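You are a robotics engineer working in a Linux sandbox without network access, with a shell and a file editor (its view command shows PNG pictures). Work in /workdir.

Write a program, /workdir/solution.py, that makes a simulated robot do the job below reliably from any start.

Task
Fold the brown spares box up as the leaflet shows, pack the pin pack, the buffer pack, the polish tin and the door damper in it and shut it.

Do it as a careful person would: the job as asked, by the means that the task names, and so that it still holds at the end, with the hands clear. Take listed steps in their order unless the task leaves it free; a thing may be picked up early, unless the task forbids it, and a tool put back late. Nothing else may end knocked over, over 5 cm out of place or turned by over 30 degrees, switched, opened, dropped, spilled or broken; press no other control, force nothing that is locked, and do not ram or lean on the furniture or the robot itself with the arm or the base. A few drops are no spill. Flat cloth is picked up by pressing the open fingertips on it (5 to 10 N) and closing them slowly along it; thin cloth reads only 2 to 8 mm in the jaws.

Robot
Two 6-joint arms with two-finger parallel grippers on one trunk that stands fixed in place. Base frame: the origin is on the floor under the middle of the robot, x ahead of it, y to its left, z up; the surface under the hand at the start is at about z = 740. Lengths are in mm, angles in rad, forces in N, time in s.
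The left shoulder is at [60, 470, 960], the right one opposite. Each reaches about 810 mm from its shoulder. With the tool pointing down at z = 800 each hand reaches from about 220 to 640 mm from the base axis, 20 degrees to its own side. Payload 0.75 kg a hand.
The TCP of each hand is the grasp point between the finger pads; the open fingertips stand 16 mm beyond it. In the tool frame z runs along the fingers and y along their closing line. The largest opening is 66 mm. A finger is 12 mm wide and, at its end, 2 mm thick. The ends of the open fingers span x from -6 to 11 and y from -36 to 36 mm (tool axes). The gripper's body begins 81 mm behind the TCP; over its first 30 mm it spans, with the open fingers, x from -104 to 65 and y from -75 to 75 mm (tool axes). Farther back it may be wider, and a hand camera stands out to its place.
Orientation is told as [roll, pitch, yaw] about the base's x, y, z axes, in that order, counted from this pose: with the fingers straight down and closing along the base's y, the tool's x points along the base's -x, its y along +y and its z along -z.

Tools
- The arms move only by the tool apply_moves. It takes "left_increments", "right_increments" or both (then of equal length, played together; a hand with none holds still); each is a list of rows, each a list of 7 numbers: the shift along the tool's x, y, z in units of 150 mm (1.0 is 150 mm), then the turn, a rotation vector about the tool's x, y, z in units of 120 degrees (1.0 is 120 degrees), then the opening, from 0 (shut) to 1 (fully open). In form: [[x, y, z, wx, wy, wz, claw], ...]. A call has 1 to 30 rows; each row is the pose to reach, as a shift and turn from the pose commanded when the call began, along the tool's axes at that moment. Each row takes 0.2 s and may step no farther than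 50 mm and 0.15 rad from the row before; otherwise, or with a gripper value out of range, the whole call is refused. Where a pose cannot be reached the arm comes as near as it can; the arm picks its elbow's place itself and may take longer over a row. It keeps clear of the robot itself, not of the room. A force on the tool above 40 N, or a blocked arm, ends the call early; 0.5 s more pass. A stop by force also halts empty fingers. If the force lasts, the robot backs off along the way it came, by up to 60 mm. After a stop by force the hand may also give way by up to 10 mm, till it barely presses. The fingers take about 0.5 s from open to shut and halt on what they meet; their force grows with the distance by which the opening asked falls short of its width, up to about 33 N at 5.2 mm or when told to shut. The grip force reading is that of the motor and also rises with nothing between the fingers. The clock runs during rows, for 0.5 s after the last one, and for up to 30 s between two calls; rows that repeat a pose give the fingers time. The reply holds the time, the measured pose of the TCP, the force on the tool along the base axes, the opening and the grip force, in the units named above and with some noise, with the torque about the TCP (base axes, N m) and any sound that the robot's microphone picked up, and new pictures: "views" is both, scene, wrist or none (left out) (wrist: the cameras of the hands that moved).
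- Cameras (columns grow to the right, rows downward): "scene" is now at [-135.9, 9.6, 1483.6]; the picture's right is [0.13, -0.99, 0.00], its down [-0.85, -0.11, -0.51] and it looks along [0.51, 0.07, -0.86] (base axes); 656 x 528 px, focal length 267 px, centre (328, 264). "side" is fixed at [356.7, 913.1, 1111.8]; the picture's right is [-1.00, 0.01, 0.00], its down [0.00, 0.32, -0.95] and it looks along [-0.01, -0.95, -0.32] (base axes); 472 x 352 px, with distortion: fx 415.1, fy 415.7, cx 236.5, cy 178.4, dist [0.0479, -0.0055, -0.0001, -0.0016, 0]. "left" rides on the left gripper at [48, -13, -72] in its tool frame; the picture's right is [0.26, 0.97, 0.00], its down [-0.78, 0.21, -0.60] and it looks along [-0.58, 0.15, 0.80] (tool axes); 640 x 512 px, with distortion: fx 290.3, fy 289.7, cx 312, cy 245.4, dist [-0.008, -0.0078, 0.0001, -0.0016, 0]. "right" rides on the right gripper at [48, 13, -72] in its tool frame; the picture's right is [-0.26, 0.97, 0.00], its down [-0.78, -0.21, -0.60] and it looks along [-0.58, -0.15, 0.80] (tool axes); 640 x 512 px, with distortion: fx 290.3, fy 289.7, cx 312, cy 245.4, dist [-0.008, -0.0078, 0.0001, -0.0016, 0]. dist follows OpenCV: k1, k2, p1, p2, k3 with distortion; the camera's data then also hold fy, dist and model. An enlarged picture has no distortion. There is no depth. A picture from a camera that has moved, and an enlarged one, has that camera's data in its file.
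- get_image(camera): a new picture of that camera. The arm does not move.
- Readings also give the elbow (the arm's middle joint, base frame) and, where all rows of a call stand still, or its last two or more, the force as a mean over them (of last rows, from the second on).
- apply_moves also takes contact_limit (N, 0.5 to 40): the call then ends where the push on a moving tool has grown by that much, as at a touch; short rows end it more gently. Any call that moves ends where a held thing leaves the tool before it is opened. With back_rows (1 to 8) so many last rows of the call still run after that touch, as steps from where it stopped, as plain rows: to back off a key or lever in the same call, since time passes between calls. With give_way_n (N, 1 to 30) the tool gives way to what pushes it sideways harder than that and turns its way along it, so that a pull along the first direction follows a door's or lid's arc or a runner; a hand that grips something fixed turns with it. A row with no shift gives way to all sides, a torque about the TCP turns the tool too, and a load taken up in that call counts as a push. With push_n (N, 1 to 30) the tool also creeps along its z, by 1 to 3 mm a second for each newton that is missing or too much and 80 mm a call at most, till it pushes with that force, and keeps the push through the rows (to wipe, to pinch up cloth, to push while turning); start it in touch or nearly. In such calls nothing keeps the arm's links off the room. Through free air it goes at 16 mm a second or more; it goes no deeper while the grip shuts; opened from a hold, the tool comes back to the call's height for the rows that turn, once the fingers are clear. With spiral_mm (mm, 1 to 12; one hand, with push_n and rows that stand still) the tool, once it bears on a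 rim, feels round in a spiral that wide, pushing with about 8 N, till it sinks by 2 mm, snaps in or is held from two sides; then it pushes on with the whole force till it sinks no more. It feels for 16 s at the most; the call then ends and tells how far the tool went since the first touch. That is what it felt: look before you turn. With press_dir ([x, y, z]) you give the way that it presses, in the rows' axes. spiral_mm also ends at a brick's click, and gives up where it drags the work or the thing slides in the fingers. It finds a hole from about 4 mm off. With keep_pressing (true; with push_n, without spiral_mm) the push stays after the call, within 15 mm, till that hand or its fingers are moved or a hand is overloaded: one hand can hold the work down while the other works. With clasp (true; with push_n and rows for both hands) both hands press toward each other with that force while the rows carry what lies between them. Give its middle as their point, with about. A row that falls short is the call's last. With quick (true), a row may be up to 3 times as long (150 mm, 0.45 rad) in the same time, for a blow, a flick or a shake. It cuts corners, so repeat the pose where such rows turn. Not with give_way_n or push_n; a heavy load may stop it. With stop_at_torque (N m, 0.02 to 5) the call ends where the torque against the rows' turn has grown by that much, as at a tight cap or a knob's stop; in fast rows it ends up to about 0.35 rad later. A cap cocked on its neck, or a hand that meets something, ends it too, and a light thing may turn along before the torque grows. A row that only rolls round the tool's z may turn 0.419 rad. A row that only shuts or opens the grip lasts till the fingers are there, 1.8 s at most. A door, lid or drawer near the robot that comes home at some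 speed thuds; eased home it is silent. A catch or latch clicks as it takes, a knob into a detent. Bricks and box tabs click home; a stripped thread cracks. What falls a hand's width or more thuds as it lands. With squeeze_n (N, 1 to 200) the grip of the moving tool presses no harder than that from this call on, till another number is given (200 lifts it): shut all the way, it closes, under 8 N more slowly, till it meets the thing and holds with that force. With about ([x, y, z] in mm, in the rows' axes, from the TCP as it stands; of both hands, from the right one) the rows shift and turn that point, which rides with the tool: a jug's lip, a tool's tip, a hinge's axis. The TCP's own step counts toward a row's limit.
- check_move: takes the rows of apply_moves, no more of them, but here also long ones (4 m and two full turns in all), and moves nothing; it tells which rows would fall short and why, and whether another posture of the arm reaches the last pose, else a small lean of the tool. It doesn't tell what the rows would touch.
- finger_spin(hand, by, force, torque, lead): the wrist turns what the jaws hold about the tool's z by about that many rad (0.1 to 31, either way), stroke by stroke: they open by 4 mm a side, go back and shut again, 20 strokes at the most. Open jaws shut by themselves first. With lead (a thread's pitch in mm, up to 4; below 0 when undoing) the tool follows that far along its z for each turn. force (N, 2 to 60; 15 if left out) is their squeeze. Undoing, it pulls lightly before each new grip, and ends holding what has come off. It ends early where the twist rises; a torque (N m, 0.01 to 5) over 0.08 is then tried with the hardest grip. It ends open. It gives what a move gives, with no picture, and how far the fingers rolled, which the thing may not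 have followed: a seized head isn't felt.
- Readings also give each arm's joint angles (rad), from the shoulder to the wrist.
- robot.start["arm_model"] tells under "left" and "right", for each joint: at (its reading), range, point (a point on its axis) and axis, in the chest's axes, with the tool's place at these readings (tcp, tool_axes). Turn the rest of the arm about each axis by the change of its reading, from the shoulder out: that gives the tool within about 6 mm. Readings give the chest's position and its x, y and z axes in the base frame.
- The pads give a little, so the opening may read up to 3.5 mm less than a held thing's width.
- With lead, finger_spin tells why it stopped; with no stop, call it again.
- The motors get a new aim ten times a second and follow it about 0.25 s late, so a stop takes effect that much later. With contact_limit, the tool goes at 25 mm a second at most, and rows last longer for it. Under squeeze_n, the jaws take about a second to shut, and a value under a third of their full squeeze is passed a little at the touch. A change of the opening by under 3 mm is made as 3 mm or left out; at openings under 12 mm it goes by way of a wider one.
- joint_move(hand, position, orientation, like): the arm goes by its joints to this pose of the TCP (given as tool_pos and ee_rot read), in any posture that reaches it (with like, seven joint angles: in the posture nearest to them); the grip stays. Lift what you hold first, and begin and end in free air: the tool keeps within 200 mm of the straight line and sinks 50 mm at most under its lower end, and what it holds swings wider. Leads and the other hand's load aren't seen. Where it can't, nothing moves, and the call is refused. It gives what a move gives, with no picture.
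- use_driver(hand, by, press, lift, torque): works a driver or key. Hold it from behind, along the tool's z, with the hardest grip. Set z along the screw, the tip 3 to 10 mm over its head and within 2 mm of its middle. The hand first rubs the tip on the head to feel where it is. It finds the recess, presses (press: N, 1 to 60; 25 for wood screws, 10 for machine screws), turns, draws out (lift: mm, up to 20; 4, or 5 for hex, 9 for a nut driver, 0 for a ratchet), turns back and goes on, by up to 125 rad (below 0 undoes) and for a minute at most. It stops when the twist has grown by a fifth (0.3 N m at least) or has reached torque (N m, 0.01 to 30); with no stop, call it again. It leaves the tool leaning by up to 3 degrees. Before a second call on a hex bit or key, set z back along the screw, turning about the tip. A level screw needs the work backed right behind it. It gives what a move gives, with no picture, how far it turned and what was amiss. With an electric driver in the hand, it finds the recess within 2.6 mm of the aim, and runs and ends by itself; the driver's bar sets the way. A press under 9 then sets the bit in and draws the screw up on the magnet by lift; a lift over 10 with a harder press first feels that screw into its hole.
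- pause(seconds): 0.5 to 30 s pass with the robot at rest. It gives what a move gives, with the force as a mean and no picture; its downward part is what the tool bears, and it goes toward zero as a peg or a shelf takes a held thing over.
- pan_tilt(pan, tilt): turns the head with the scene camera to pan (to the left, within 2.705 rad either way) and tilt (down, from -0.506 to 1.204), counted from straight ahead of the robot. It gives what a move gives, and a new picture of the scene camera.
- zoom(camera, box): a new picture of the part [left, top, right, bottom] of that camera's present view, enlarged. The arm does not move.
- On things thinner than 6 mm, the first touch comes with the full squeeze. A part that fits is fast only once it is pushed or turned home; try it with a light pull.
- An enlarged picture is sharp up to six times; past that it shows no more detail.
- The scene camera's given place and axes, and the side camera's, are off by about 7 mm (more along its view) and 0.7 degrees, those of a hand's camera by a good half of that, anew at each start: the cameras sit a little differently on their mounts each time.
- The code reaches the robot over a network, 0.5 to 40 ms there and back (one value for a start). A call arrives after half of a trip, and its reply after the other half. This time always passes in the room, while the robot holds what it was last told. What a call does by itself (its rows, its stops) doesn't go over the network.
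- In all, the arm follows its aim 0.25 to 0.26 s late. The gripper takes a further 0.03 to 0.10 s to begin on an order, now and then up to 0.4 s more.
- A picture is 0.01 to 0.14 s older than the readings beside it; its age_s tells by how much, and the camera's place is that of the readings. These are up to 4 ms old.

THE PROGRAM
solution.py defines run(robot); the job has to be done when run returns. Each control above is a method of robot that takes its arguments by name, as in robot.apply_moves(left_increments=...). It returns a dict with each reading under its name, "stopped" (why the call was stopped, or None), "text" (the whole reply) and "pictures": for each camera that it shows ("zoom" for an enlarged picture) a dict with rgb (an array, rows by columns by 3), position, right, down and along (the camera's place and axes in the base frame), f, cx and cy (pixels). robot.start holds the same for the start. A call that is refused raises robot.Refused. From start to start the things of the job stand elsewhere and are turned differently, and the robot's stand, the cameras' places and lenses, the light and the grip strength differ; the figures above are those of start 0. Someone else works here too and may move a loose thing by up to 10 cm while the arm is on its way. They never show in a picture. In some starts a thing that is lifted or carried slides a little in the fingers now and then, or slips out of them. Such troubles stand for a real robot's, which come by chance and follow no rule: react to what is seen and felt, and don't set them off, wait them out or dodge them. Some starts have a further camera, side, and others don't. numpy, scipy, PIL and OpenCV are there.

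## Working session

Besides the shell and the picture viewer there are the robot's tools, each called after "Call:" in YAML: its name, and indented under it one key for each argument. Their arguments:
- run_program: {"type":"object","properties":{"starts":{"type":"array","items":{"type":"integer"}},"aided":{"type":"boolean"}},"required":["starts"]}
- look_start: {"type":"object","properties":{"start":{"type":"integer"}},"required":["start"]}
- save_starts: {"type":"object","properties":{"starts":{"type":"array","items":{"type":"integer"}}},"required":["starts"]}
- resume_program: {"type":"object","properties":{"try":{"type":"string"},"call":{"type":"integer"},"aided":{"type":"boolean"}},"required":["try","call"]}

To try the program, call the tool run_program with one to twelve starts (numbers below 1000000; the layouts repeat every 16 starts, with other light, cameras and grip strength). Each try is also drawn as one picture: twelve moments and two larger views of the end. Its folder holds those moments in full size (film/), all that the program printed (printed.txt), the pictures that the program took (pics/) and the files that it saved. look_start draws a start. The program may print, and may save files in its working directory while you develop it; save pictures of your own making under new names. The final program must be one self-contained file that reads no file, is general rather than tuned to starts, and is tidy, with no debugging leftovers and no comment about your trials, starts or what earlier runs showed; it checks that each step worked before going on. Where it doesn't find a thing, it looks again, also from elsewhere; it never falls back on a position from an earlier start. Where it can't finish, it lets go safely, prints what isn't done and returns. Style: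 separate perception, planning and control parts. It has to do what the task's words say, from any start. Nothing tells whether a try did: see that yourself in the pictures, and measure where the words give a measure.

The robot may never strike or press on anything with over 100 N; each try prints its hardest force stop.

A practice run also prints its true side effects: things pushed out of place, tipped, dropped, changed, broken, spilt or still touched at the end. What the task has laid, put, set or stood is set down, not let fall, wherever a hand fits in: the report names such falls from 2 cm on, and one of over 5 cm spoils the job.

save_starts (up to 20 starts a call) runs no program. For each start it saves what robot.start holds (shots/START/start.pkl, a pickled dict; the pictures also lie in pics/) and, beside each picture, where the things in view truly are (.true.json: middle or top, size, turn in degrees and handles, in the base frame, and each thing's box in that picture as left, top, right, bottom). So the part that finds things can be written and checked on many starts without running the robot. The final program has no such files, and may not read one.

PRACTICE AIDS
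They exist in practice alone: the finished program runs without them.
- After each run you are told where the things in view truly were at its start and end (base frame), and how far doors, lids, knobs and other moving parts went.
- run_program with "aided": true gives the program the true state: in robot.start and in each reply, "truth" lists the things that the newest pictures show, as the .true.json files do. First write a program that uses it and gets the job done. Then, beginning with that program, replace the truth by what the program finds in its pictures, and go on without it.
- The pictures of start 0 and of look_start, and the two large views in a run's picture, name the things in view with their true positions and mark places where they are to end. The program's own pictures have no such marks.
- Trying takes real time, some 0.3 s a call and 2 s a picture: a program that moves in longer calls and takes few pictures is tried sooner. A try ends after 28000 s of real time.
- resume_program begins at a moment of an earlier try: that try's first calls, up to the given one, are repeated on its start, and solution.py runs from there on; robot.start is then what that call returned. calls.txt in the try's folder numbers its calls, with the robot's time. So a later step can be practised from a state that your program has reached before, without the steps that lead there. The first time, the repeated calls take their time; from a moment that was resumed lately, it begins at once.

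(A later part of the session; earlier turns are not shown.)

```bash
cd /workdir; sed -n 315,345p src/e_job.py; cat src/d_plan.py
```

```text
        hands, arm, holder = self.hands, self.right, self.left
        radius, force = length - 8, 7.8

        def arc(angle, w, push=0.0):
            return cut.aim(*polar(radius, angle), np.interp(angle, (80, 125), leans), w, polar(push, angle + 90))

        cut.slanted(arm, length - 25, leans[0])
        self.raise_panel(arm, holder, cut, self.angle(name), length, leans[0], (16, 16))
        hands.move({arm: [arc(90, OPEN, force), arc(min(top, 112), 50, force)],
                    holder: self.lean_on(holder, cut.n * force * 0.6)}, step=5)
        last = 0
        for _ in range(8):
            now = np.degrees(np.arctan2(*cut.outer_finger(arm)[::-1])) % 360 + 1
            if now > top - 3 or norm(arm.force) > 27:
                break
            force, last = min(force + 4 * (now < last + 8), 22), now
            hands.move({arm: [arc(min(top, now + 17), 32, force)],
                        holder: self.lean_on(holder, cut.n * min(12, 0.7 * polar(force, now)[1]))}, step=5, rest=2)
        if seconds:
            hands.wait(seconds)
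        hands.move({arm: [arc(angle, 32) for angle in (150, 125, 100, 80, 60) if angle < top],
                    holder: self.lean_on(holder, ZERO)}, step=6)
        hands.rise(arm)

    def fold_sides(self):
        for side in ("far", "near"):
            self.persist(lambda: self.angle(side + " side") > 64, lambda: self.fold_side(side), {side + " side": 120})

    def fold_side(self, side):
        box, s = self.bring(side + " side"), SIGN[side]
        point = box.at(-38 * s, -18, CARD / 2)


# ---------------------------------------------------------------- planning

# The robot's own plate, and the outermost points of a hand in its axes, counted from the fingertips.
PLATE_EDGE, PLATE_TOP = 178, 845
HAND = np.array([(x, y * s, z - back) for s in (1, -1) for back in (0, 45) for x, y, z in
                 ((-106, 30, -112), (63, 25, -97), (25, 75, -97), (-25, 75, -97))], float)

# Where the base is to lie for a step: its y, its best, least and greatest x, how far the table must reach in
# towards the robot from its middle, and how far out a hand needs room beside which v.
Station = namedtuple("Station", "y best least most support room v")
STATIONS = {"far side": Station(-65, 350, 320, 378, 58, 187, 0),
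            "near side": Station(-65, 402, 393, 470, 162, 0, 0),
            "near ears": Station(-65, 398, 385, 470, 58, 0, 0),
            "far ears": Station(-65, 388, 330, 412, 58, 166, 0),
            "walls": Station(-65, 390, 330, 425, 58, 0, 0),
            "left packs": Station(40, 365, 335, 385, 58, 0, 0),
            "right packs": Station(-65, 390, 335, 430, 58, 0, 0),
            "flap": Station(125, 385, 368, 400, 58, 0, 0),
            "far wing": Station(125, 385, 335, 400, 58, 174, 225),
            "near wing": Station(125, 385, 368, 460, 150, 0, 0),
            "lid": Station(45, 385, 340, 400, 58, 0, 0)}


def workable(arm, room, p, R, reach=REACH):
    """Whether the arm reaches a pose, with its hand clear of the robot's plate and of what stands on the table."""
    hull = p + HAND @ R.T
    if not arm.reaches(p, R, reach) or np.any((hull[:, 0] < PLATE_EDGE) & (hull[:, 2] < PLATE_TOP)):
        return False
    if room and room.to_standing[PLAN.index(hull - np.outer(hull[:, 2] - TABLE, X / 4))].min() < 6:
        return False
    q = arm.posture(p, R)
    return bool(np.all((q > arm.chain.limits[0] + 0.15) & (q < arm.chain.limits[1] - 0.06)))


def least_tilt(arm, points, axes, least=0):
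    """The least tilt at which the tool, turned as axes(tilt) tells, reaches all the points."""
    for tilt in range(least, 50):
        if all(arm.reaches(p, axes(tilt)) for p in points):
            return tilt
    raise Trouble(f"the {arm.name} hand does not reach the card")


def stance(arm, points, toward, least, across=None):
    """Axes for pressing on the points with fingers that point down and, as far as need be, in a direction."""
    outward = max((p - arm.shoulder for p in points), key=norm)
    for share, tilt in product((0, 0.2, 0.4, 0.7, 1), range(least, 46)):
        heading = level(toward * (1 - share) + level(outward) * share)
        R = frame(heading * tan(tilt) - Z, cross(Z, heading) if across is None else across)
        if all(arm.reaches(p, R) for p in points):
            return R
    raise Trouble(f"the {arm.name} hand does not reach the card")


def headroom(box):
    """For each place of the fingertips, the height at which the hand clears the box."""
    points = box.edges()[0]

    def floor(p):
        apart = np.linalg.norm(points[:, :2] - p[:2], axis=1)
        return np.max(points[:, 2] + np.interp(apart, (55, 130, 180), (22, -60, -300)))

    return floor


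def viewpoints(arm, target):
    """Poses from which a hand's camera sees the target at many turns and tilts of the wrist."""
    ahead = level(target - arm.shoulder)
    sight, camera = unit(vec(-0.5, 0.15 * arm.side, 0.85)), vec(48, -13 * arm.side, -72) - TIP
    for roll, tilt, lean, distance in ((-130, 35, 0, 240), (-90, 10, -15, 240), (-60, 30, 25, 300),
                                       (-20, -10, -20, 230), (20, -10, 20, 330), (60, 30, -25, 300),
                                       (90, 10, 15, 240), (130, 35, 0, 240)):
        R = turn(cross(ahead, Z), tilt) @ turn(ahead, lean) @ turn(Z, roll) @ frame(-Z, cross(Z, ahead))
        p = np.clip(target - R @ (sight * distance + camera), (270, -900, TABLE + 110), (430, 900, 1200))
        inward = level(vec(330, 235 * arm.side, 0) - p)
        for shift in range(0, 400, 10):
            if workable(arm, None, p + inward * shift, R, 575):
                yield p + inward * shift, R
                break


def lookouts(arm, room):
    """Poses from which a hand's camera searches its half of the table."""
    for y, roll in product((330, 130), (60, 150, -120)):
        p, R = vec(345, y * arm.side, TABLE + 200), turn(Z, roll * -arm.side) @ DOWN
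        if workable(arm, room, p, R):
            yield p, R


def station_goal(box, room, station):
    """Where to bring the box for a step, or None if it lies well."""
    model = box.placed(0, station.y, 180)
    points = [*model.edges()[0][::3], *(model.at(-station.room, station.v + v) for v in range(-100, 101, 20))]
    most = min(station.most, *(room.depth(y) - x - 6 for x, y, _ in points))
    least = min(most - 6, max(station.least, room.edge + station.support))
    if least - 4 < box.p[0] < most + 4 and abs(box.p[1] - station.y) < 16 and abs(wrap(box.yaw - 180)) < 3.5:
        return None
    return box.placed(min(max(station.best, least + 4), most - 3), station.y, 180)


def between(box, goal, share):
    return box.placed(*(box.p + (goal.p - box.p) * share)[:2], box.yaw + wrap(goal.yaw - box.yaw) * share)


def footprint(*boxes):
    return PLAN.cover([box.corners(name) for box in boxes for name in PANELS])


def needed_area(box, goal):
    """The cells that the box sweeps on its way to the goal, and those that the fingers need round it there."""
    swept = footprint(*[between(box, goal, share) for share in np.linspace(0, 1, 12)])
    return (PLAN.distance(swept & ~footprint(box)) < 12) | (PLAN.distance(footprint(goal)) < 28)


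def drag_spots(arm, room, box, goal):
    """Where this hand can press on the flat parts of the blank to drag it, the best first."""
    for v, u in sorted(product((-155, -110, -30) if arm.side > 0 else (175, 250, 107), (0, -65, 65)),
                       key=lambda spot: abs(spot[1])):
        points = [end.at(u, v, CARD / 2) for end in (box, goal)]
        farthest = max(points, key=lambda p: norm(p - arm.shoulder))
        for toward in (level(farthest - arm.shoulder), -Y * arm.side):
            try:
                R = stance(arm, [*points, *(p + 60 * Z for p in points)], toward, 5)
            except Trouble:
                continue
            if all(p[0] > room.edge + 12 and workable(arm, room, p, R) and arm.posture(p, R)[4] > 0.25 for p in points):
                yield (u, v), R


def plan_drag(arms, room, box, goal):
    """As much of the way as can be done in one go, with each hand's spot and axes."""
    most = min(1, 25 / max(abs(wrap(goal.yaw - box.yaw)), 1))
    for needed, share in product((2, 1), (most, most / 2, most / 4)):
        stage = between(box, goal, share)
        spots = {arm: spot for arm in arms if (spot := next(drag_spots(arm, room, box, stage), None))}
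        if len(spots) >= needed:
            return stage, spots
    raise Trouble("the blank is out of reach")


def gap(one, other):
    """The distance between two convex shapes on the table, below 0 where they overlap."""
    directions = np.array([polar(1, angle) for angle in range(0, 360, 5)]).T
    return np.max((one[:, :2] @ directions).min(0) - (other[:, :2] @ directions).max(0))


def tool_for(thing, pitch, roll=0):
    """Axes for holding a thing across its width."""
    return turn(Z, thing.yaw) @ turn(Y, pitch) @ turn(X, roll) @ DOWN


def grip_point(thing):
    return thing.p + Z * 7.5


def askew(thing, other):
    return 0 if thing.round else abs(wrap(2 * (other.yaw - thing.yaw))) / 2


def grasps(arm, room, thing, others):
    """The ways to take a thing, the best first: its heading in the hand, the pitch and the roll."""
    def cost(option):
        held, pitch, roll = option
        fingers = Thing(thing.kind._replace(length=0), thing.p, held.yaw).shape(22, thing.kind.width + 46)
        crowding = sum(max(0, 4 - gap(fingers, other.footprint())) for other in others)
        awkward = abs(wrap(held.yaw - np.degrees(np.arctan2(*(thing.p - arm.shoulder)[1::-1]))))
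        return abs(pitch) + 2.5 * abs(roll) + 2 * askew(thing, held) + 3 * crowding + awkward / 60

    turned = [held for by in range(0, 360, 15) if askew(thing, held := thing._replace(yaw=thing.yaw + by)) < 31]
    for held, pitch, roll in sorted(product(turned, range(-36, 37, 6), [0] if thing.round else range(-30, 31, 6)),
                                    key=cost):
        if workable(arm, room, grip_point(thing), tool_for(held, pitch, roll), 592):
            yield held, pitch, roll


def plan_carry(arm, room, thing, others, places, steepest):
    """The tool's axes for taking a thing and for setting it at one of the places, and that place; or None."""
    for held, pitch, roll in grasps(arm, room, thing, others):
        if max(abs(pitch), 2 * abs(roll), 2 * askew(thing, held)) > steepest + 1:
            continue
        take = tool_for(held, pitch, roll)
        for place in places:
            turns = [place._replace(yaw=place.yaw + by) for by in (0, 180)]
            for laid in sorted(turns, key=lambda option: abs(wrap(option.yaw - held.yaw))):
                if all(workable(arm, room, grip_point(laid) + Z * up, tool_for(laid, pitch), 592) for up in (0, 75)):
                    return take, tool_for(laid, pitch), laid
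    return None


def places_aside(arm, room, thing, others, needed):
    """Free places on the table, away from the work, where this hand easily takes the thing again."""
    apart = np.hypot(PLAN.x - arm.shoulder[0], PLAN.y - arm.shoulder[1])
    crowd = np.minimum(PLAN.distance(PLAN.cover([other.footprint() for other in others])), 70)
    good = ((room.to_rim > 45) & (room.to_standing > 90) & (PLAN.distance(needed) > 45) & (crowd > 48)
            & (PLAN.x > 295) & (apart < 560) & ((PLAN.y > 215) if arm.side > 0 else (PLAN.y < -500)))
    cost = np.linalg.norm(PLAN.points - thing.p, axis=2) - 6 * crowd
    for p in PLAN.points[good][np.argsort(cost[good])][:200:40]:
        yield Thing(thing.kind, p, np.degrees(np.arctan2(*(p - arm.shoulder)[1::-1])))


def lies_inside(box, thing):
    """Whether a thing lies in the box, clear of where the wings and the flap come down."""
    u, v, _ = np.array([box.local(p) for p in thing.shape(thing.kind.length, thing.kind.width)]).T
    return np.abs(u).max() < 84 and v.min() > -67 and v.max() < 78


def places_inside(box, thing, others):
    """The thing's own place in the box or, if another thing is in the way, the nearest free ones."""
    u0, v0, heading = thing.kind.place
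    options = [(u0, v0, heading), *product(range(-42, 43, 14), range(-34, 43, 15), (0, 90))]
    places = [Thing(thing.kind, box.at(u, v, CARD), box.yaw + 90 + by)
              for u, v, by in sorted(options, key=lambda option: np.hypot(option[0] - u0, option[1] - v0))]
    return [place for place in places if lies_inside(box, place)
            and all(gap(place.footprint(), other.footprint()) > 2 for other in others)][:1]


class Section:
    """The upright plane across a hinge, in which d runs outward from the hinge and z up from the table."""

    def __init__(self, origin, outward, closing):
        self.origin, self.n = origin, outward
        self.outer = np.sign(outward @ closing)
        self.slant = ZERO

    def axes(self, lean):
        return frame(self.slant - Z - self.n * tan(lean), self.n * self.outer)

    def slanted(self, arm, d, lean):
        """Slants the tool along the hinge as far as the arm needs to reach d."""
        along = cross(Z, self.n)
        along *= np.sign(along @ (self.origin - arm.shoulder))
        self.slant = along * tan(least_tilt(arm, [self.origin + self.n * d],
                                            lambda tilt: frame(along * tan(tilt) - Z - self.n * tan(lean),
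                                                               self.n * self.outer)))
        return self

    def aim(self, d, z, lean, w=OPEN, push=(0, 0), finger=1):
        """Puts the outer finger (1), the inner one (-1) or the point between them (0) at d and z."""
        R = self.axes(lean)
        p = self.origin + self.n * d + Z * z - R[:, 1] * self.outer * finger * w / 2
        return Aim(p, R, w, self.n * push[0] + Z * push[1])

    def outer_finger(self, arm):
        p, R = arm.pose()
        p = p + R[:, 1] * self.outer * arm.width / 2 - self.origin
        return vec(p @ self.n, p[2])
```

```bash
cd /workdir; cat src/b_sight.py; cat dev/tail.py; cat dev/build.sh dev/one.sh
```

```text
# ---------------------------------------------------------------- perception

class Picture:
    """A picture with its camera; the camera's place can be given in place of the one it came with."""

    def __init__(self, data, place=None):
        self.rgb = cv2.GaussianBlur(data["rgb"].astype(np.float32), (0, 0), 0.7)
        self.p, self.R = place or (vec(*data["position"]),
                                   squared_up(np.array([data["right"], data["down"], data["along"]]).T))
        self.f = vec(data["f"], data.get("fy", data["f"]))
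        self.centre = vec(data["cx"], data["cy"])
        self.dist = data.get("dist", (0, 0, 0, 0))

    @cached_property
    def robot(self):
        """The pixels that show the black robot."""
        high, low = self.rgb.max(2), self.rgb.min(2)
        dark = (high < 0.45 * np.percentile(self.rgb[..., 0], 90)) & (excess(high, low) < 0.16)
        dark &= excess(self.rgb[..., 1], self.rgb[..., 0]) < 0.07
        return cv2.dilate(cv2.morphologyEx(np.uint8(dark), cv2.MORPH_OPEN, np.ones((9, 9))), np.ones((9, 9))) > 0

    @cached_property
    def colours(self):
        return np.where(self.robot[..., None], np.nan, self.rgb)

    @cached_property
    def brown(self):
        """How much each pixel has of the card's colour."""
        return excess(self.colours[..., 0], self.colours[..., 2])

    @cached_property
    def slope(self):
        """The relative change of brightness to the right and downward."""
        return np.dstack(np.gradient(np.log(self.colours[..., 0] + 30))[::-1])

    def project(self, points):
        c = (np.asarray(points) - self.p) @ self.R
        x, y = (c[..., i] / np.maximum(c[..., 2], 1) for i in (0, 1))
        k1, k2, p1, p2 = self.dist[:4]
        r2 = np.minimum(x * x + y * y, 3)
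        k = 1 + k1 * r2 + k2 * r2 * r2
        return np.stack([x * k + 2 * p1 * x * y + p2 * (r2 + 2 * x * x),
                         y * k + p1 * (r2 + 2 * y * y) + 2 * p2 * x * y], -1) * self.f + self.centre

    def cast(self, points, height):
        """Where the points appear to lie on the level plane at that height."""
        rays = points - self.p
        return self.p + rays * (height - self.p[2]) / rays[:, 2:]

    @staticmethod
    def sample(layer, pixels):
        pixels = np.float32(np.clip(pixels - 0.5, -9, 9999))
        return cv2.remap(layer, pixels[..., 0], pixels[..., 1], cv2.INTER_LINEAR,
                         borderMode=cv2.BORDER_CONSTANT, borderValue=[np.nan] * 3)

    def normals(self, points, directions):
        """The pixels of points on an edge, and the edge's normal in the picture."""
        pixels = self.project(points)
        along = self.project(points + directions * 0.1) - pixels
        return pixels, along[:, ::-1] * (1, -1) / (np.linalg.norm(along, axis=1, keepdims=True) + 1e-9)


def excess(one, other):
    return (one - other) / (one + other + 30)


class Grid:
    """Square cells on a level plane, as seen from above."""

    def __init__(self, centre, half_x, half_y, size):
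        self.size = size
        xs, ys = (np.arange(-(half // size), half // size + 1) * size for half in (half_x, half_y))
        self.points = centre + np.stack(np.broadcast_arrays(xs[:, None], ys[None, :], 0), -1)
        self.x, self.y = self.points[..., 0], self.points[..., 1]

    def view(self, picture, layer):
        return picture.sample(layer, picture.project(self.points))

    def index(self, points):
        steps = np.round((np.asarray(points) - self.points[0, 0]) / self.size).astype(int)
        return tuple(np.clip(steps[..., i], 0, self.x.shape[i] - 1) for i in (0, 1))

    def cover(self, shapes):
        cells = np.zeros(self.x.shape, np.uint8)
        for shape in shapes:
            corners = (shape - self.points[0, 0])[:, 1::-1] / self.size
            cv2.fillConvexPoly(cells, cv2.convexHull(np.int32(np.round(corners * 16))), 1, shift=4)
        return cells > 0

    def distance(self, cells):
        """From each cell to the nearest of these."""
        return ndimage.distance_transform_edt(~cells) * self.size if cells.any() else np.full(cells.shape, np.inf)

    def match(self, evidence, patterns):
        """The score, point and key of the pattern that fits best."""
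        results = []
        for key, pattern in patterns.items():
            padded = np.pad(np.float32(evidence), len(pattern) // 2)
            _, score, _, (j, i) = cv2.minMaxLoc(cv2.matchTemplate(padded, np.float32(pattern), cv2.TM_CCORR))
            results.append((score, self.points[i, j], key))
        return max(results, key=lambda result: result[0])


PLAN = Grid(vec(430, -80, TABLE), 430, 700, 4)
ON_TABLE = (20, 20, 1e-3, 1e-3, 1e-3, 6)
IN_SPACE = (30, 30, 30, 6, 6, 6)


def outline(picture, box):
    """The edge points that stand against the background, and their outward steps of one pixel."""
    points, directions = box.edges()
    rays = points - picture.p
    steps = np.cross(directions, rays)
    steps *= (rays @ picture.R[:, 2] / picture.f[0] / (np.linalg.norm(steps, axis=1) + 1e-9))[:, None]
    free = [np.isinf(box.first_hit(picture.p, points + steps * k)) for k in (0.2, -0.2)]
    index = np.flatnonzero((free[0] != free[1]) & (rays @ picture.R[:, 2] > 30))
    return index, directions[index], (steps * np.where(free[0], 1, -1)[:, None])[index]


def find_outline(picture, box, reach):
    """Seeks the card's outline across the expected one: which points, their normals, and where along them."""
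    index, directions, steps = outline(picture, box)
    points = box.edges()[0][index]
    pixels, normals = picture.normals(points, directions)
    normals *= np.sign(np.sum(normals * (picture.project(points + steps) - pixels), 1))[:, None]
    offsets = np.arange(-reach - 2, reach + 2.01, 0.5)
    profiles = picture.sample(picture.brown, pixels[:, None] + normals[:, None] * offsets[:, None])
    falls, offsets = np.nan_to_num(profiles[:, :-4] - profiles[:, 4:]), offsets[2:-2]
    best = np.argmax(falls[:, 1:-1] * (1 - 0.3 * np.abs(offsets[1:-1]) / reach), 1) + 1
    before, peak, after = (falls[np.arange(len(best)), best + k] for k in (-1, 0, 1))
    offset = offsets[best] + 0.25 * np.clip((before - after) / np.minimum(before - 2 * peak + after, -1e-6), -2, 2)
    seen = np.isfinite(picture.sample(picture.brown, pixels[:, None]))[:, 0]
    for k in (3, max(reach, 5)):
        seen &= np.isinf(box.first_hit(picture.p, points + steps * k))
    found = seen & (peak > 0.05) & (before > 0) & (after > 0)
    return index[found], normals[found], (np.sum(pixels * normals, 1) + offset)[found], seen.sum()


def align(picture, box, freedom, reaches, hinges=()):
    """Moves and bends the model onto the card's outline; also tells how many points fit, and what share."""
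    sigma = vec(*freedom, *[10] * len(hinges))
    for reach in reaches:
        index, normals, goals, seen = find_outline(picture, box, reach)

        def across(change):
            return np.sum(picture.project(box.nudged(change, hinges).edges()[0][index]) * normals, 1)

        now = across(np.zeros(len(sigma)))
        J = np.array([across(probe * 0.01) - now for probe in np.eye(len(sigma))]).T * 100
        change = np.zeros(len(sigma))
        for power in (1, 2, 2, 2):
            weights = (1 + ((goals - now - J @ change) * 4 / reach) ** 2) ** -power
            change = np.linalg.solve(J.T @ (J * weights[:, None]) + np.diag(reach ** 2 / sigma ** 2),
                                     J.T @ (weights * (goals - now)))
        fitting = np.sum(np.abs(goals - now - J @ change) < 2)
        box = box.nudged(change, hinges)
    return box, fitting, fitting / max(seen, 1)


def edge_score(picture, box, names):
    """How well the visible edges of these panels meet edges in the picture."""
    points, directions = box.edges(names)
    pixels, normals = picture.normals(points, directions)
    slopes = np.abs(np.sum(picture.sample(picture.slope, pixels[:, None])[:, 0] * normals, 1))
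    return np.nansum((np.minimum(slopes, 0.09) - 0.025)[box.first_hit(picture.p, points) > 0.997])


def read_hinge(picture, box, name, most):
    """The model with one hinge at the angle that the picture shows."""
    models = [box.folded({name: angle}) for angle in np.arange(0, most + 1, 1.5)]
    return max(models, key=lambda model: edge_score(picture, model, carried_by(name)))


def search_box(picture, box, yaws):
    """The place at which the model's shape best covers what is brown."""
    around = Grid(vec(*box.p[:2], TABLE), 400, 400, PLAN.size)
    patterns = {}
    for yaw in yaws:
        model = box.placed(*box.p[:2], yaw)
        cover = around.cover([picture.cast(model.corners(name), TABLE) for name in PANELS])
        patterns[yaw] = 2.0 * cover - (around.distance(cover) < 25)
    _, p, yaw = PLAN.match(np.nan_to_num(np.clip((PLAN.view(picture, picture.brown) - 0.15) * 12, -1, 1)), patterns)
    return box.placed(*p[:2], yaw)


def camera_place(picture, box, reaches):
    """Where the camera must be for the flat blank to lie as given, or None."""
    seen, fitting, share = align(picture, box, IN_SPACE, reaches)
    if fitting < 70 or share < 0.7:
        return None
    back = box.R @ seen.R.T
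    return box.p + back @ (picture.p - seen.p), back @ picture.R


def calibrate(views, blank):
    """The errors of both arms and the blank's true pose, from views of it by the hands' cameras."""
    def unpack(x):
        return {"left": x[3:15], "right": x[15:]}, blank.placed(*(vec(*blank.p[:2], blank.yaw) + x[:3]))

    def misfit(x):
        (errors, box), terms = unpack(x), [x / spread]
        for (arm, q, picture), p, R in measured:
            (p1, R1), p2, R2 = arm.camera(picture, q, errors[arm.name]), box.p + box.R @ p, box.R @ R
            terms += [(p1 - p2 + (R1 - R2) @ (100 * Z)) / 0.8, to_vector(R1 @ R2.T) / 0.003]
        return np.concatenate(terms)

    spread = vec(12, 12, 1, *([0.04] * 6 + [4] * 3 + [0.007] * 3) * 2)
    x = np.zeros(len(spread))
    for reaches in ((45, 32, 22, 14, 9, 6, 4, 3), (16, 10, 6, 4, 3, 3)):
        (errors, box), measured = unpack(x), []
        for arm, q, picture in views:
            corrected = copy(picture)
            corrected.p, corrected.R = arm.camera(picture, q, errors[arm.name])
            place = camera_place(corrected, box, reaches)
            if place:
                measured.append(((arm, q, picture), box.R.T @ (place[0] - box.p), box.R.T @ place[1]))
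        fit = least_squares(misfit, x, x_scale=spread, loss="soft_l1", f_scale=2)
        x = fit.x
    counts = [sum(view[0].name == name for view, _, _ in measured) for name in ("left", "right")]
    if min(counts) < 4 or np.median(np.abs(fit.fun[len(x):])) > 1.5:
        raise Trouble("the hands' cameras do not agree on where the blank lies")
    return unpack(x)


class Room:
    """The table top: its near edge, and how far it is from each place to the rim and to what stands on it."""

    def __init__(self, picture, blank):
        rgb = PLAN.view(picture, picture.colours)
        off_card = PLAN.distance(PLAN.cover([blank.corners(name) for name in PANELS]))
        ratio = np.nan_to_num(rgb / np.nanmedian(rgb[(off_card > 12) & (off_card < 60)], 0))
        light = ratio.mean(2)
        grey = (light > 0.68) & (light < 1.24) & (np.ptp(ratio, axis=2) < 0.17 * light)
        parts = ndimage.label(ndimage.binary_opening(grey, np.ones((5, 5))))[0]
        table = np.isin(parts, parts[(off_card < 20) & (parts > 0)])
        self.edge = np.percentile([PLAN.x[column, 0].min() for column in table.T if column.sum() > 40], 20)
        table |= (off_card < 10) & (PLAN.x >= self.edge)
        parts = ndimage.label(PLAN.cover([PLAN.points[table]]) & (light > 1.24) & (off_card > 4))[0]
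        large = np.flatnonzero(np.bincount(parts.ravel())[1:] > 400) + 1
        self.standing = PLAN.cover([PLAN.points[parts == part] for part in large])
        table = ndimage.binary_fill_holes(ndimage.grey_closing(np.uint8(table), size=(25, 25))) & ~self.standing
        self.to_rim, self.to_standing = PLAN.distance(~table), PLAN.distance(self.standing)
        self.searched = np.logical_or.accumulate(table[::-1])[::-1]

    def depth(self, y):
        """How far out the table is clear."""
        return np.min(PLAN.x[:, 0], where=self.standing[:, PLAN.index((0, y, 0))[1]], initial=PLAN.x.max())


def thing_evidence(picture, grid, colour, taken):
    """For each cell, from -1 to 1: how much it looks like a part of a thing of that colour."""
    red, green, blue = cv2.split(grid.view(picture, picture.colours))
    known = np.isfinite(green) & ~grid.cover(taken)
    if not known.any():
        return np.zeros(known.shape)
    ground = cv2.medianBlur(np.uint8(np.where(known, green, np.median(green[known]))), int(50 / grid.size) * 2 + 1)
    masks = {"red": excess(red, green) > 0.18,
             "green": (excess(green, red) > 0.08) & (excess(green, blue) > 0.02),
             "blue": (excess(blue, red) > 0.2) & (excess(blue, green) > 0.08),
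             "white": (green > 1.24 * ground) & (excess(red, blue) < 0.15)}
    evidence = np.select([masks[colour], masks["white"]], [1, 0.6], -1)
    return ndimage.grey_closing(evidence, size=int(6 / grid.size) * 2 + 1) * known


def thing_pattern(picture, thing, size):
    """What a thing's top and the ground about it should add to the score, as this camera sees them."""
    kind = thing.kind
    base, top = thing.shape(kind.length - size, kind.width - size), thing.p + Z * kind.height
    grid = Grid(top, 66, 66, size)
    face, body = (grid.cover([picture.cast(np.vstack([base + Z * kind.height, base + Z * low]), top[2])])
                  for low in (kind.height - kind.band, 0))
    around = (grid.distance(body) <= 6) & ~body
    return face / face.sum() - 0.5 * around / around.sum()


def find_things(picture, room):
    """Those of the things that the picture shows."""
    found, bodies = {}, []
    for name, kind in KINDS.items():
        top = TABLE + kind.height
        thing, taken = Thing(kind, vec(*picture.p[:2], TABLE), 0), [picture.cast(body, top) for body in bodies]
        grid, yaws = Grid(vec(430, -80, top), 330, 640, 3), range(0, 180, 15)
        for _ in range(2):
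            evidence = thing_evidence(picture, grid, kind.colour, taken)
            evidence = np.where(room.searched[PLAN.index(grid.points)], evidence, np.minimum(evidence, 0))
            patterns = {yaw: thing_pattern(picture, thing._replace(yaw=yaw), grid.size)
                        for yaw in ([0] if thing.round else yaws)}
            score, p, yaw = grid.match(evidence, patterns)
            thing = Thing(kind, vec(*p[:2], TABLE), yaw)
            grid, yaws = Grid(p, 75, 75, 1), range(yaw - 22, yaw + 23, 2)
        if score > (1.25 if kind.colour == "white" else 0.8):
            found[name] = thing
            base = thing.shape(kind.length + 6, kind.width + 6)
            bodies.append(np.vstack([base, base + Z * kind.height]))
    return found


class Sight:
    """Takes pictures with the head's camera and those of the hands, and follows the box in them."""

    TABLE_CORNERS = [vec(x, y, TABLE) for x in (150, 700) for y in (-560, 480)]

    def __init__(self, hands):
        self.hands, self.robot = hands, hands.robot
        self.overview = self.place = None

    def turn_head(self, pan, tilt):
        self.overview = Picture(self.hands.take(self.robot.pan_tilt(pan=pan, tilt=tilt))["pictures"]["scene"])
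        self.place = None

    def zoom(self, points):
        pixels, size = self.overview.project(points), vec(*self.overview.rgb.shape[1::-1])
        half = size / 2 * np.clip(np.max(np.ptp(pixels, axis=0) / size), 1 / 6, 1)
        middle = np.clip((pixels.min(0) + pixels.max(0)) / 2, half, size - half)
        reply = self.robot.zoom(camera="scene", box=np.r_[middle - half, middle + half].astype(int).tolist())
        return Picture(self.hands.take(reply)["pictures"]["zoom"], self.place)

    def table(self):
        return self.zoom(self.TABLE_CORNERS)

    def close_up(self, box, names=PANELS, margin=25):
        corners = np.vstack([box.corners(name) for name in names])
        return self.zoom(np.vstack([corners + margin * (X + Y), corners - margin * (X + Y)]))

    def from_hand(self, arm):
        picture = Picture(self.hands.take(self.robot.get_image(camera=arm.name))["pictures"][arm.name])
        picture.p, picture.R = arm.camera(picture, arm.q, arm.errors)
        return picture

    def search(self, box):
        picture = self.table()
        box = search_box(picture, box, range(0, 360, 4))
        return align(picture, box, ON_TABLE, (12, 8, 5, 4, 3))[0]

    def follow(self, box, changed=None):
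        """The box as it is now; changed gives the hinges that may have moved, with their greatest angles."""
        for _ in range(3):
            picture = self.close_up(box.folded({name: 0 for name in changed or ()}))
            seen = align(picture, box, ON_TABLE, (24, 16, 10, 6, 4, 3))[0]
            for name, most in (changed or {}).items():
                seen = read_hinge(picture, seen, name, most)
            bent = [name for name, angle in seen.angles.items() if angle > 4 and name not in LOCKED]
            seen, fitting, share = align(picture, seen, ON_TABLE, (8, 5, 4, 3), bent)
            if fitting > 60 and share > 0.55:
                return seen
            box = self.search(box)
        raise Trouble("the box is not to be seen")

    def confirm(self, box, hinges=(), within=8):
        """Makes sure that the box has not been moved while the hands were on their way; tells its exact place."""
        seen, fitting, share = align(self.close_up(box), box, ON_TABLE, (12, 8, 5, 3), hinges)
        if share < 0.4 or (fitting > 40 and norm(seen.p - box.p) + 2 * abs(wrap(seen.yaw - box.yaw)) > within):
            raise Trouble("the box has moved")
        return seen if fitting > 40 else box


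# ================= debug tail
import os, pickle, sys, time as _time, traceback
np.set_printoptions(precision=1, suppress=True, linewidth=200)
class Spy:
    def __init__(s, robot):
        s._r = robot; s.n = 0; s.start = robot.start; s.Refused = robot.Refused; s.truth = {}; s.fresh = {}; s.last = robot.start; s.note(robot.start)
    def note(s, r):
        if r.get('truth') and r.get('pictures'):
            s.fresh = {t['name'].replace('brown spares box ', '').replace('right', 'near').replace('left', 'far').replace('lid wing', 'wing').replace('lid flap', 'flap'): t for t in r['truth']}
            s.truth.update(s.fresh)
    def __getattr__(s, k):
        f = getattr(s._r, k)
        def call(**a):
            r = f(**a); s.n += 1; s.last = r; s.note(r)
            for line in r['text'].splitlines():
                if any(w in line for w in ('heard', 'short by', 'stopped')): print('   #%d' % s.n, line[:170])
            return r
        return call
SHORT = {n: ''.join(w[0] for w in n.split()) if ' ' in n else n[:2] for n in PANELS}
SHORT.update({'near wing': 'nwg', 'far wing': 'fwg', 'front wall': 'FW', 'back wall': 'BW', 'wall top': 'top', 'inner wall': 'IW'})
def _state(spy, box):
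    t = spy.truth.get('brown spares box'); out = '(%d,%d,%.0f)' % (*box.p[:2], box.yaw % 360)
    if t: out += ' err(%d,%d,%.0f%s)' % (*(box.p[:2] - t['centre'][:2]), wrap(box.yaw - t['yaw']), ' TILT%d' % t['tilt'] if t['tilt'] > 1 else '')
    for n, a in box.angles.items():
        g = spy.fresh.get(n, {}).get('now')
        if 'tab' not in n and (abs(a) > 4 or abs(g or 0) > 4) and not (n in LOCKED and a == LOCKED[n] and abs(a - (g or a)) < 8):
            out += ' %s %.0f' % (SHORT[n], a) + ('' if g is None or abs(g - a) < 2.5 else '/%.0f' % g)
    return out
def _wrap(cls, name, after=None, before=None):
    f = getattr(cls, name)
    def g(self, *a, **k):
        if before: before(self, *a, **k)
        try: r = f(self, *a, **k)
        except Trouble as e:
            if not getattr(e, 'told', 0):
                e.told = 1; fr = [x for x in traceback.extract_tb(e.__traceback__) if x.name not in ('g', 'play', 'move')]
                print('   #%d TROUBLE' % SPY.n, str(e)[:110], '@', ' '.join('%s:%d' % (x.name, x.lineno) for x in fr))
            raise
        if after: after(self, r, *a, **k)
        return r
    setattr(cls, name, g)
def _follow(self, r, box, changed=None):
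    if changed: print('   #%d see' % SPY.n, _state(SPY, r))
    if self.place: pickle.dump((SPY.last['pictures']['zoom'], self.place, (box.p, box.R, box.angles), changed, SPY.fresh), open('follow%04d.pkl' % SPY.n, 'wb'))
_wrap(Sight, 'follow', _follow)
STATE = '/workdir/state'
def _key(r): return '%.1f_%s' % (r['time'], '_'.join('%.3f' % x for x in r['left_joint angles'][:2] + r['right_joint angles'][:2]))
def _save(job, step):
    os.makedirs(STATE, exist_ok=True)
    pickle.dump(dict(n=SPY.n, step=step, arms=[(a.errors, a.sent, a.claw, tuple(a.aim)) for a in job.hands.both], clicks=job.hands.clicks, over={k: v for k, v in job.sight.overview.__dict__.items()}, place=job.sight.place,
        box=(job.box.p, job.box.R, job.box.angles), room=job.room.__dict__, things={n: (t.p, t.yaw) for n, t in job.things.items()}, locked=job.locked), open(f'{STATE}/{_key(SPY.last)}.pkl', 'wb'))
def _load(job):
    d = pickle.load(open(f'{STATE}/{_key(SPY.start)}.pkl', 'rb')); SPY.n = d['n']
    for a, (e, s, c, aim) in zip(job.hands.both, d['arms']): a.errors, a.sent, a.claw, a.aim = e, s, c, Aim(*aim)
    job.hands.clicks = d['clicks']; job.hands.adrift = False; job.sight.overview = Picture.__new__(Picture); job.sight.overview.__dict__ = d['over']; job.sight.place = d['place']
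    job.box = Box(*d['box']); job.room = Room.__new__(Room); job.room.__dict__ = d['room']; job.things = {n: Thing(KINDS[n], *t) for n, t in d['things'].items()}; job.locked = d['locked']
    return d['step']
def _trace(names):
    f = Hands.move
    def g(self, paths, *a, **k):
        f(self, paths, *a, **k); fr = sys._getframe(1)
        if fr.f_code.co_name in names and JOB.box:
            JOB.sight.zoom([JOB.box.at(u, v, 30) for u in (-150, 150) for v in (-150, 250)]); t = SPY.truth['brown spares box']
            print('      #%d %s:%d' % (SPY.n, fr.f_code.co_name[:9], fr.f_lineno), *['%s %.0f' % (SHORT[n], SPY.fresh[n]['now']) for n in TRACE_PANELS if n in SPY.fresh], '|', *['%s(%d %d %d) F(%d %d %d) w%.0f' % (a.name[0], *JOB.box.local(a.pose()[0]), *(JOB.box.R.T @ a.force), a.width) for a in paths], '|', *np.int32(t['centre'][:2]), int(t['yaw']))
    Hands.move = g
for _n in ('take_bearings', 'fold_side', 'fold_ear', 'roll_front_wall', 'raise_back_wall', 'pack_one', 'fold_flap', 'fold_wing', 'shut_lid', 'drag', 'tow', 'set_aside', 'withdraw'):
    _wrap(Job, _n)
_wrap(Job, 'drag', before=lambda s, g: print('   #%d drag (%d,%d,%.0f)->(%d,%d)' % (SPY.n, *s.box.p[:2], s.box.yaw % 360, *g.p[:2])))
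_wrap(Job, 'tow', before=lambda s, g: print('   #%d tow (%d,%d,%.0f)->(%d,%d)' % (SPY.n, *s.box.p[:2], s.box.yaw % 360, *g.p[:2])))
_wrap(Job, 'carry', before=lambda s, arm, name, take, lay, place, height: print('   #%d carry %s %s (%d,%d)->(%d,%d) tilt %.0f roll %.0f' % (SPY.n, arm.name[0], name, *s.things[name].p[:2], *place.p[:2], np.degrees(np.arccos(-take[2, 2])), np.degrees(np.arcsin(take[2, 1])))))
def run(robot):
    global SPY, JOB
    SPY = Spy(robot); JOB = job = Job(SPY); first = _load(job) if robot.start['time'] > 0 else 0
    if TRACE: _trace(TRACE)
    for k, (name, step) in list(enumerate(job.steps()))[first:LAST + 1]:
        if k and 'left_joint angles' in SPY.last: _save(job, k)
        print('STEP', k, name, 'call', SPY.n, 't %.0f' % SPY.last['time'])
        try: step()
        except (Trouble, robot.Refused) as e:
            print('FAILED', k, e); job.withdraw(); break
        if k == 0: print('   edge', job.room.edge, 'depth', [int(job.room.depth(y)) for y in (150, 0, -150, -300)], _state(SPY, job.box))
        job.hands.wait(0.5)
    else:
        if LAST < 7: _save(job, LAST + 1)
        print('END call', SPY.n, 't %.0f' % SPY.last['time'])
#!/bin/bash
# build.sh final | build.sh LAST [trace function names] [trace panel names,comma separated]
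cd /workdir; cat src/[a-e]_*.py > solution.py
if [ "$1" != final ]; then cat dev/tail.py >> solution.py; echo "LAST=${1:-7}; TRACE='$2'.split(); TRACE_PANELS=[n for n in '$3'.split(',') if n]" >> solution.py; fi
python3 -c "import ast;ast.parse(open('solution.py').read())" && wc -l solution.py
#!/bin/bash
# like build.sh, but no retries
/workdir/dev/build.sh "$@"; sed -i 's/changed=None, tries=[0-9])/changed=None, tries=1)/' /workdir/solution.py
```

```bash
cd /workdir; grep -n "^def " dev/aid.py; awk '/^def back/,/^def [a-z_]*\(/{print}' dev/aid.py | head -5; sed -n '/^def back(/,/^def /p' dev/aid.py
```

```text
5:def proj(p,Xw):
29:def reach(a,p,R): return np.linalg.norm(p-R@TIP-R@Z*200-a.shoulder)
30:def dirv(n,th): t=np.radians(th); return n*np.cos(t)+Z*np.sin(t)
32:def holdpose(a,pt,tmin=25,d=None,flip=1):
38:def hold(b,a,pt,F=20,**k):
41:def up(b,a,d=110):
43:def crease(b,a,h,name,Hh,n,L,ysign,P=16,lean=6,lat=0,T=6,top=170,dbg=True,strokes=1):
80:def shift(b,c1,yaw1,spots,F=9):
97:def ears(b,su):
121:def front(b,a,h,path):
153:def sounds(b):
155:def show(b,tag,names,at,h=30,*more):
157:def ri(*v): return ' '.join('%d'%round(x) for x in v)
158:def seat(b,a):
163:def back(b,a,h):
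179:def tongs(b,a,kind,su=0):
207:def feasible(a,p,R):
210:def tow(b,a,c1,yaw1=180):
218:def pack(b,a,name):
235:def lidpt(b,u,v,bb,bl,z=1.35):
237:def flatten(b,a,u,v,R,F=18):
243:def crease2(b,a,h,name,Hh,n,L,ysign,P=16,lean=6,late=6,lat=0,T=6,top=170,wait=6):
280:def raise_lid(b,a):
294:def shut(b,a,h):
304:def shut(b,a,h):
321:def flappt(b,bl,al,r,off=3.3): return lidpt(b,0,285.4,91,bl-1,0)+r*dirv(b.V,90+bl+al)-off*dirv(b.V,180+bl+al)
322:def shut(b,a,h):
def back(b,a,h):
def back(b,a,h):
    n=b.V; Hh=b.W(-30,81.6); L=246.4; P=14; y=n*np.sign(n@Y); so=np.sign(y@n); F0=h.aim.F
    def at(d,z,lean=12,F=O,w=66):
        R=frame(-Z-n*tan(lean),y); return Aim(Hh+n*d+Z*z-R[:,1]*so*w/2,R,w,F)
    def arc(r,th,lean,F=O): return at(r*np.cos(np.radians(th)),r*np.sin(np.radians(th)),lean,F)
    def ang(tag): p=a.finger(so)-Hh; show(b,tag,('back wall','lid','lid flap'),b.W(0,190,60),45,ri(p@n,p[2]),'F',ri(a.force@n,a.force[2]))
    s=at(L+5,110); b.travel(a,s.p,s.R); b.move({a:[at(L+5,12)]}); b.settle(a)
    b.move({a:[at(L+5,-1.5),Aim(F=-Z*3)]},step=4,rest=2); b.bear(a,-Z*5,tries=2); z0=a.aim.p[2]-at(0,0).p[2]
    b.move({a:[at(L,z0),Aim(F=-Z*4-n*P)],h:[Aim(F=F0+n*P*.5)]},step=3,rest=2); L1=(a.finger(so)-Hh)@n
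    b.move({a:[at(L1-L+L*np.cos(np.radians(th)),z0+L*np.sin(np.radians(th)),F=-dirv(n,th)*P+dirv(n,th+90)*2) for th in (0,4,8,14,20)]},step=6)
    b.move({a:[Aim(F=O)],h:[Aim(F=F0)]}); a.rebase()
    b.move({a:[at(L+15,90),at(L+15,8,40)]}); ang('off'); b.settle(a,within=2)
    def carry(th,depth): e=L*dirv(X,th)-depth*dirv(X,47); return at(e[0],e[2],40)
    b.move({a:[at(L-10,4,40)]+[carry(th,d) for th,d in ((10,56),(20,54),(33,51),(47,48))]},step=10); ang('47')
    b.move({a:[arc(r,th,l) for r,th,l in ((200,58,35),(198,70,30),(198,85,22),(198,103,20))]},step=12,rest=2); ang('up')
    b.move({a:[arc(r,th,l) for r,th,l in ((213,80,22),(209,65,30),(205,50,35),(215,38,40),(275,38,40))]}); ang('back')
def tongs(b,a,kind,su=0):
```

```bash
cd /workdir; dev/one.sh 4 "raise_back_wall swing_up catch_edge touch_down" "back wall,lid,flap"
```

```text
1826 solution.py
```

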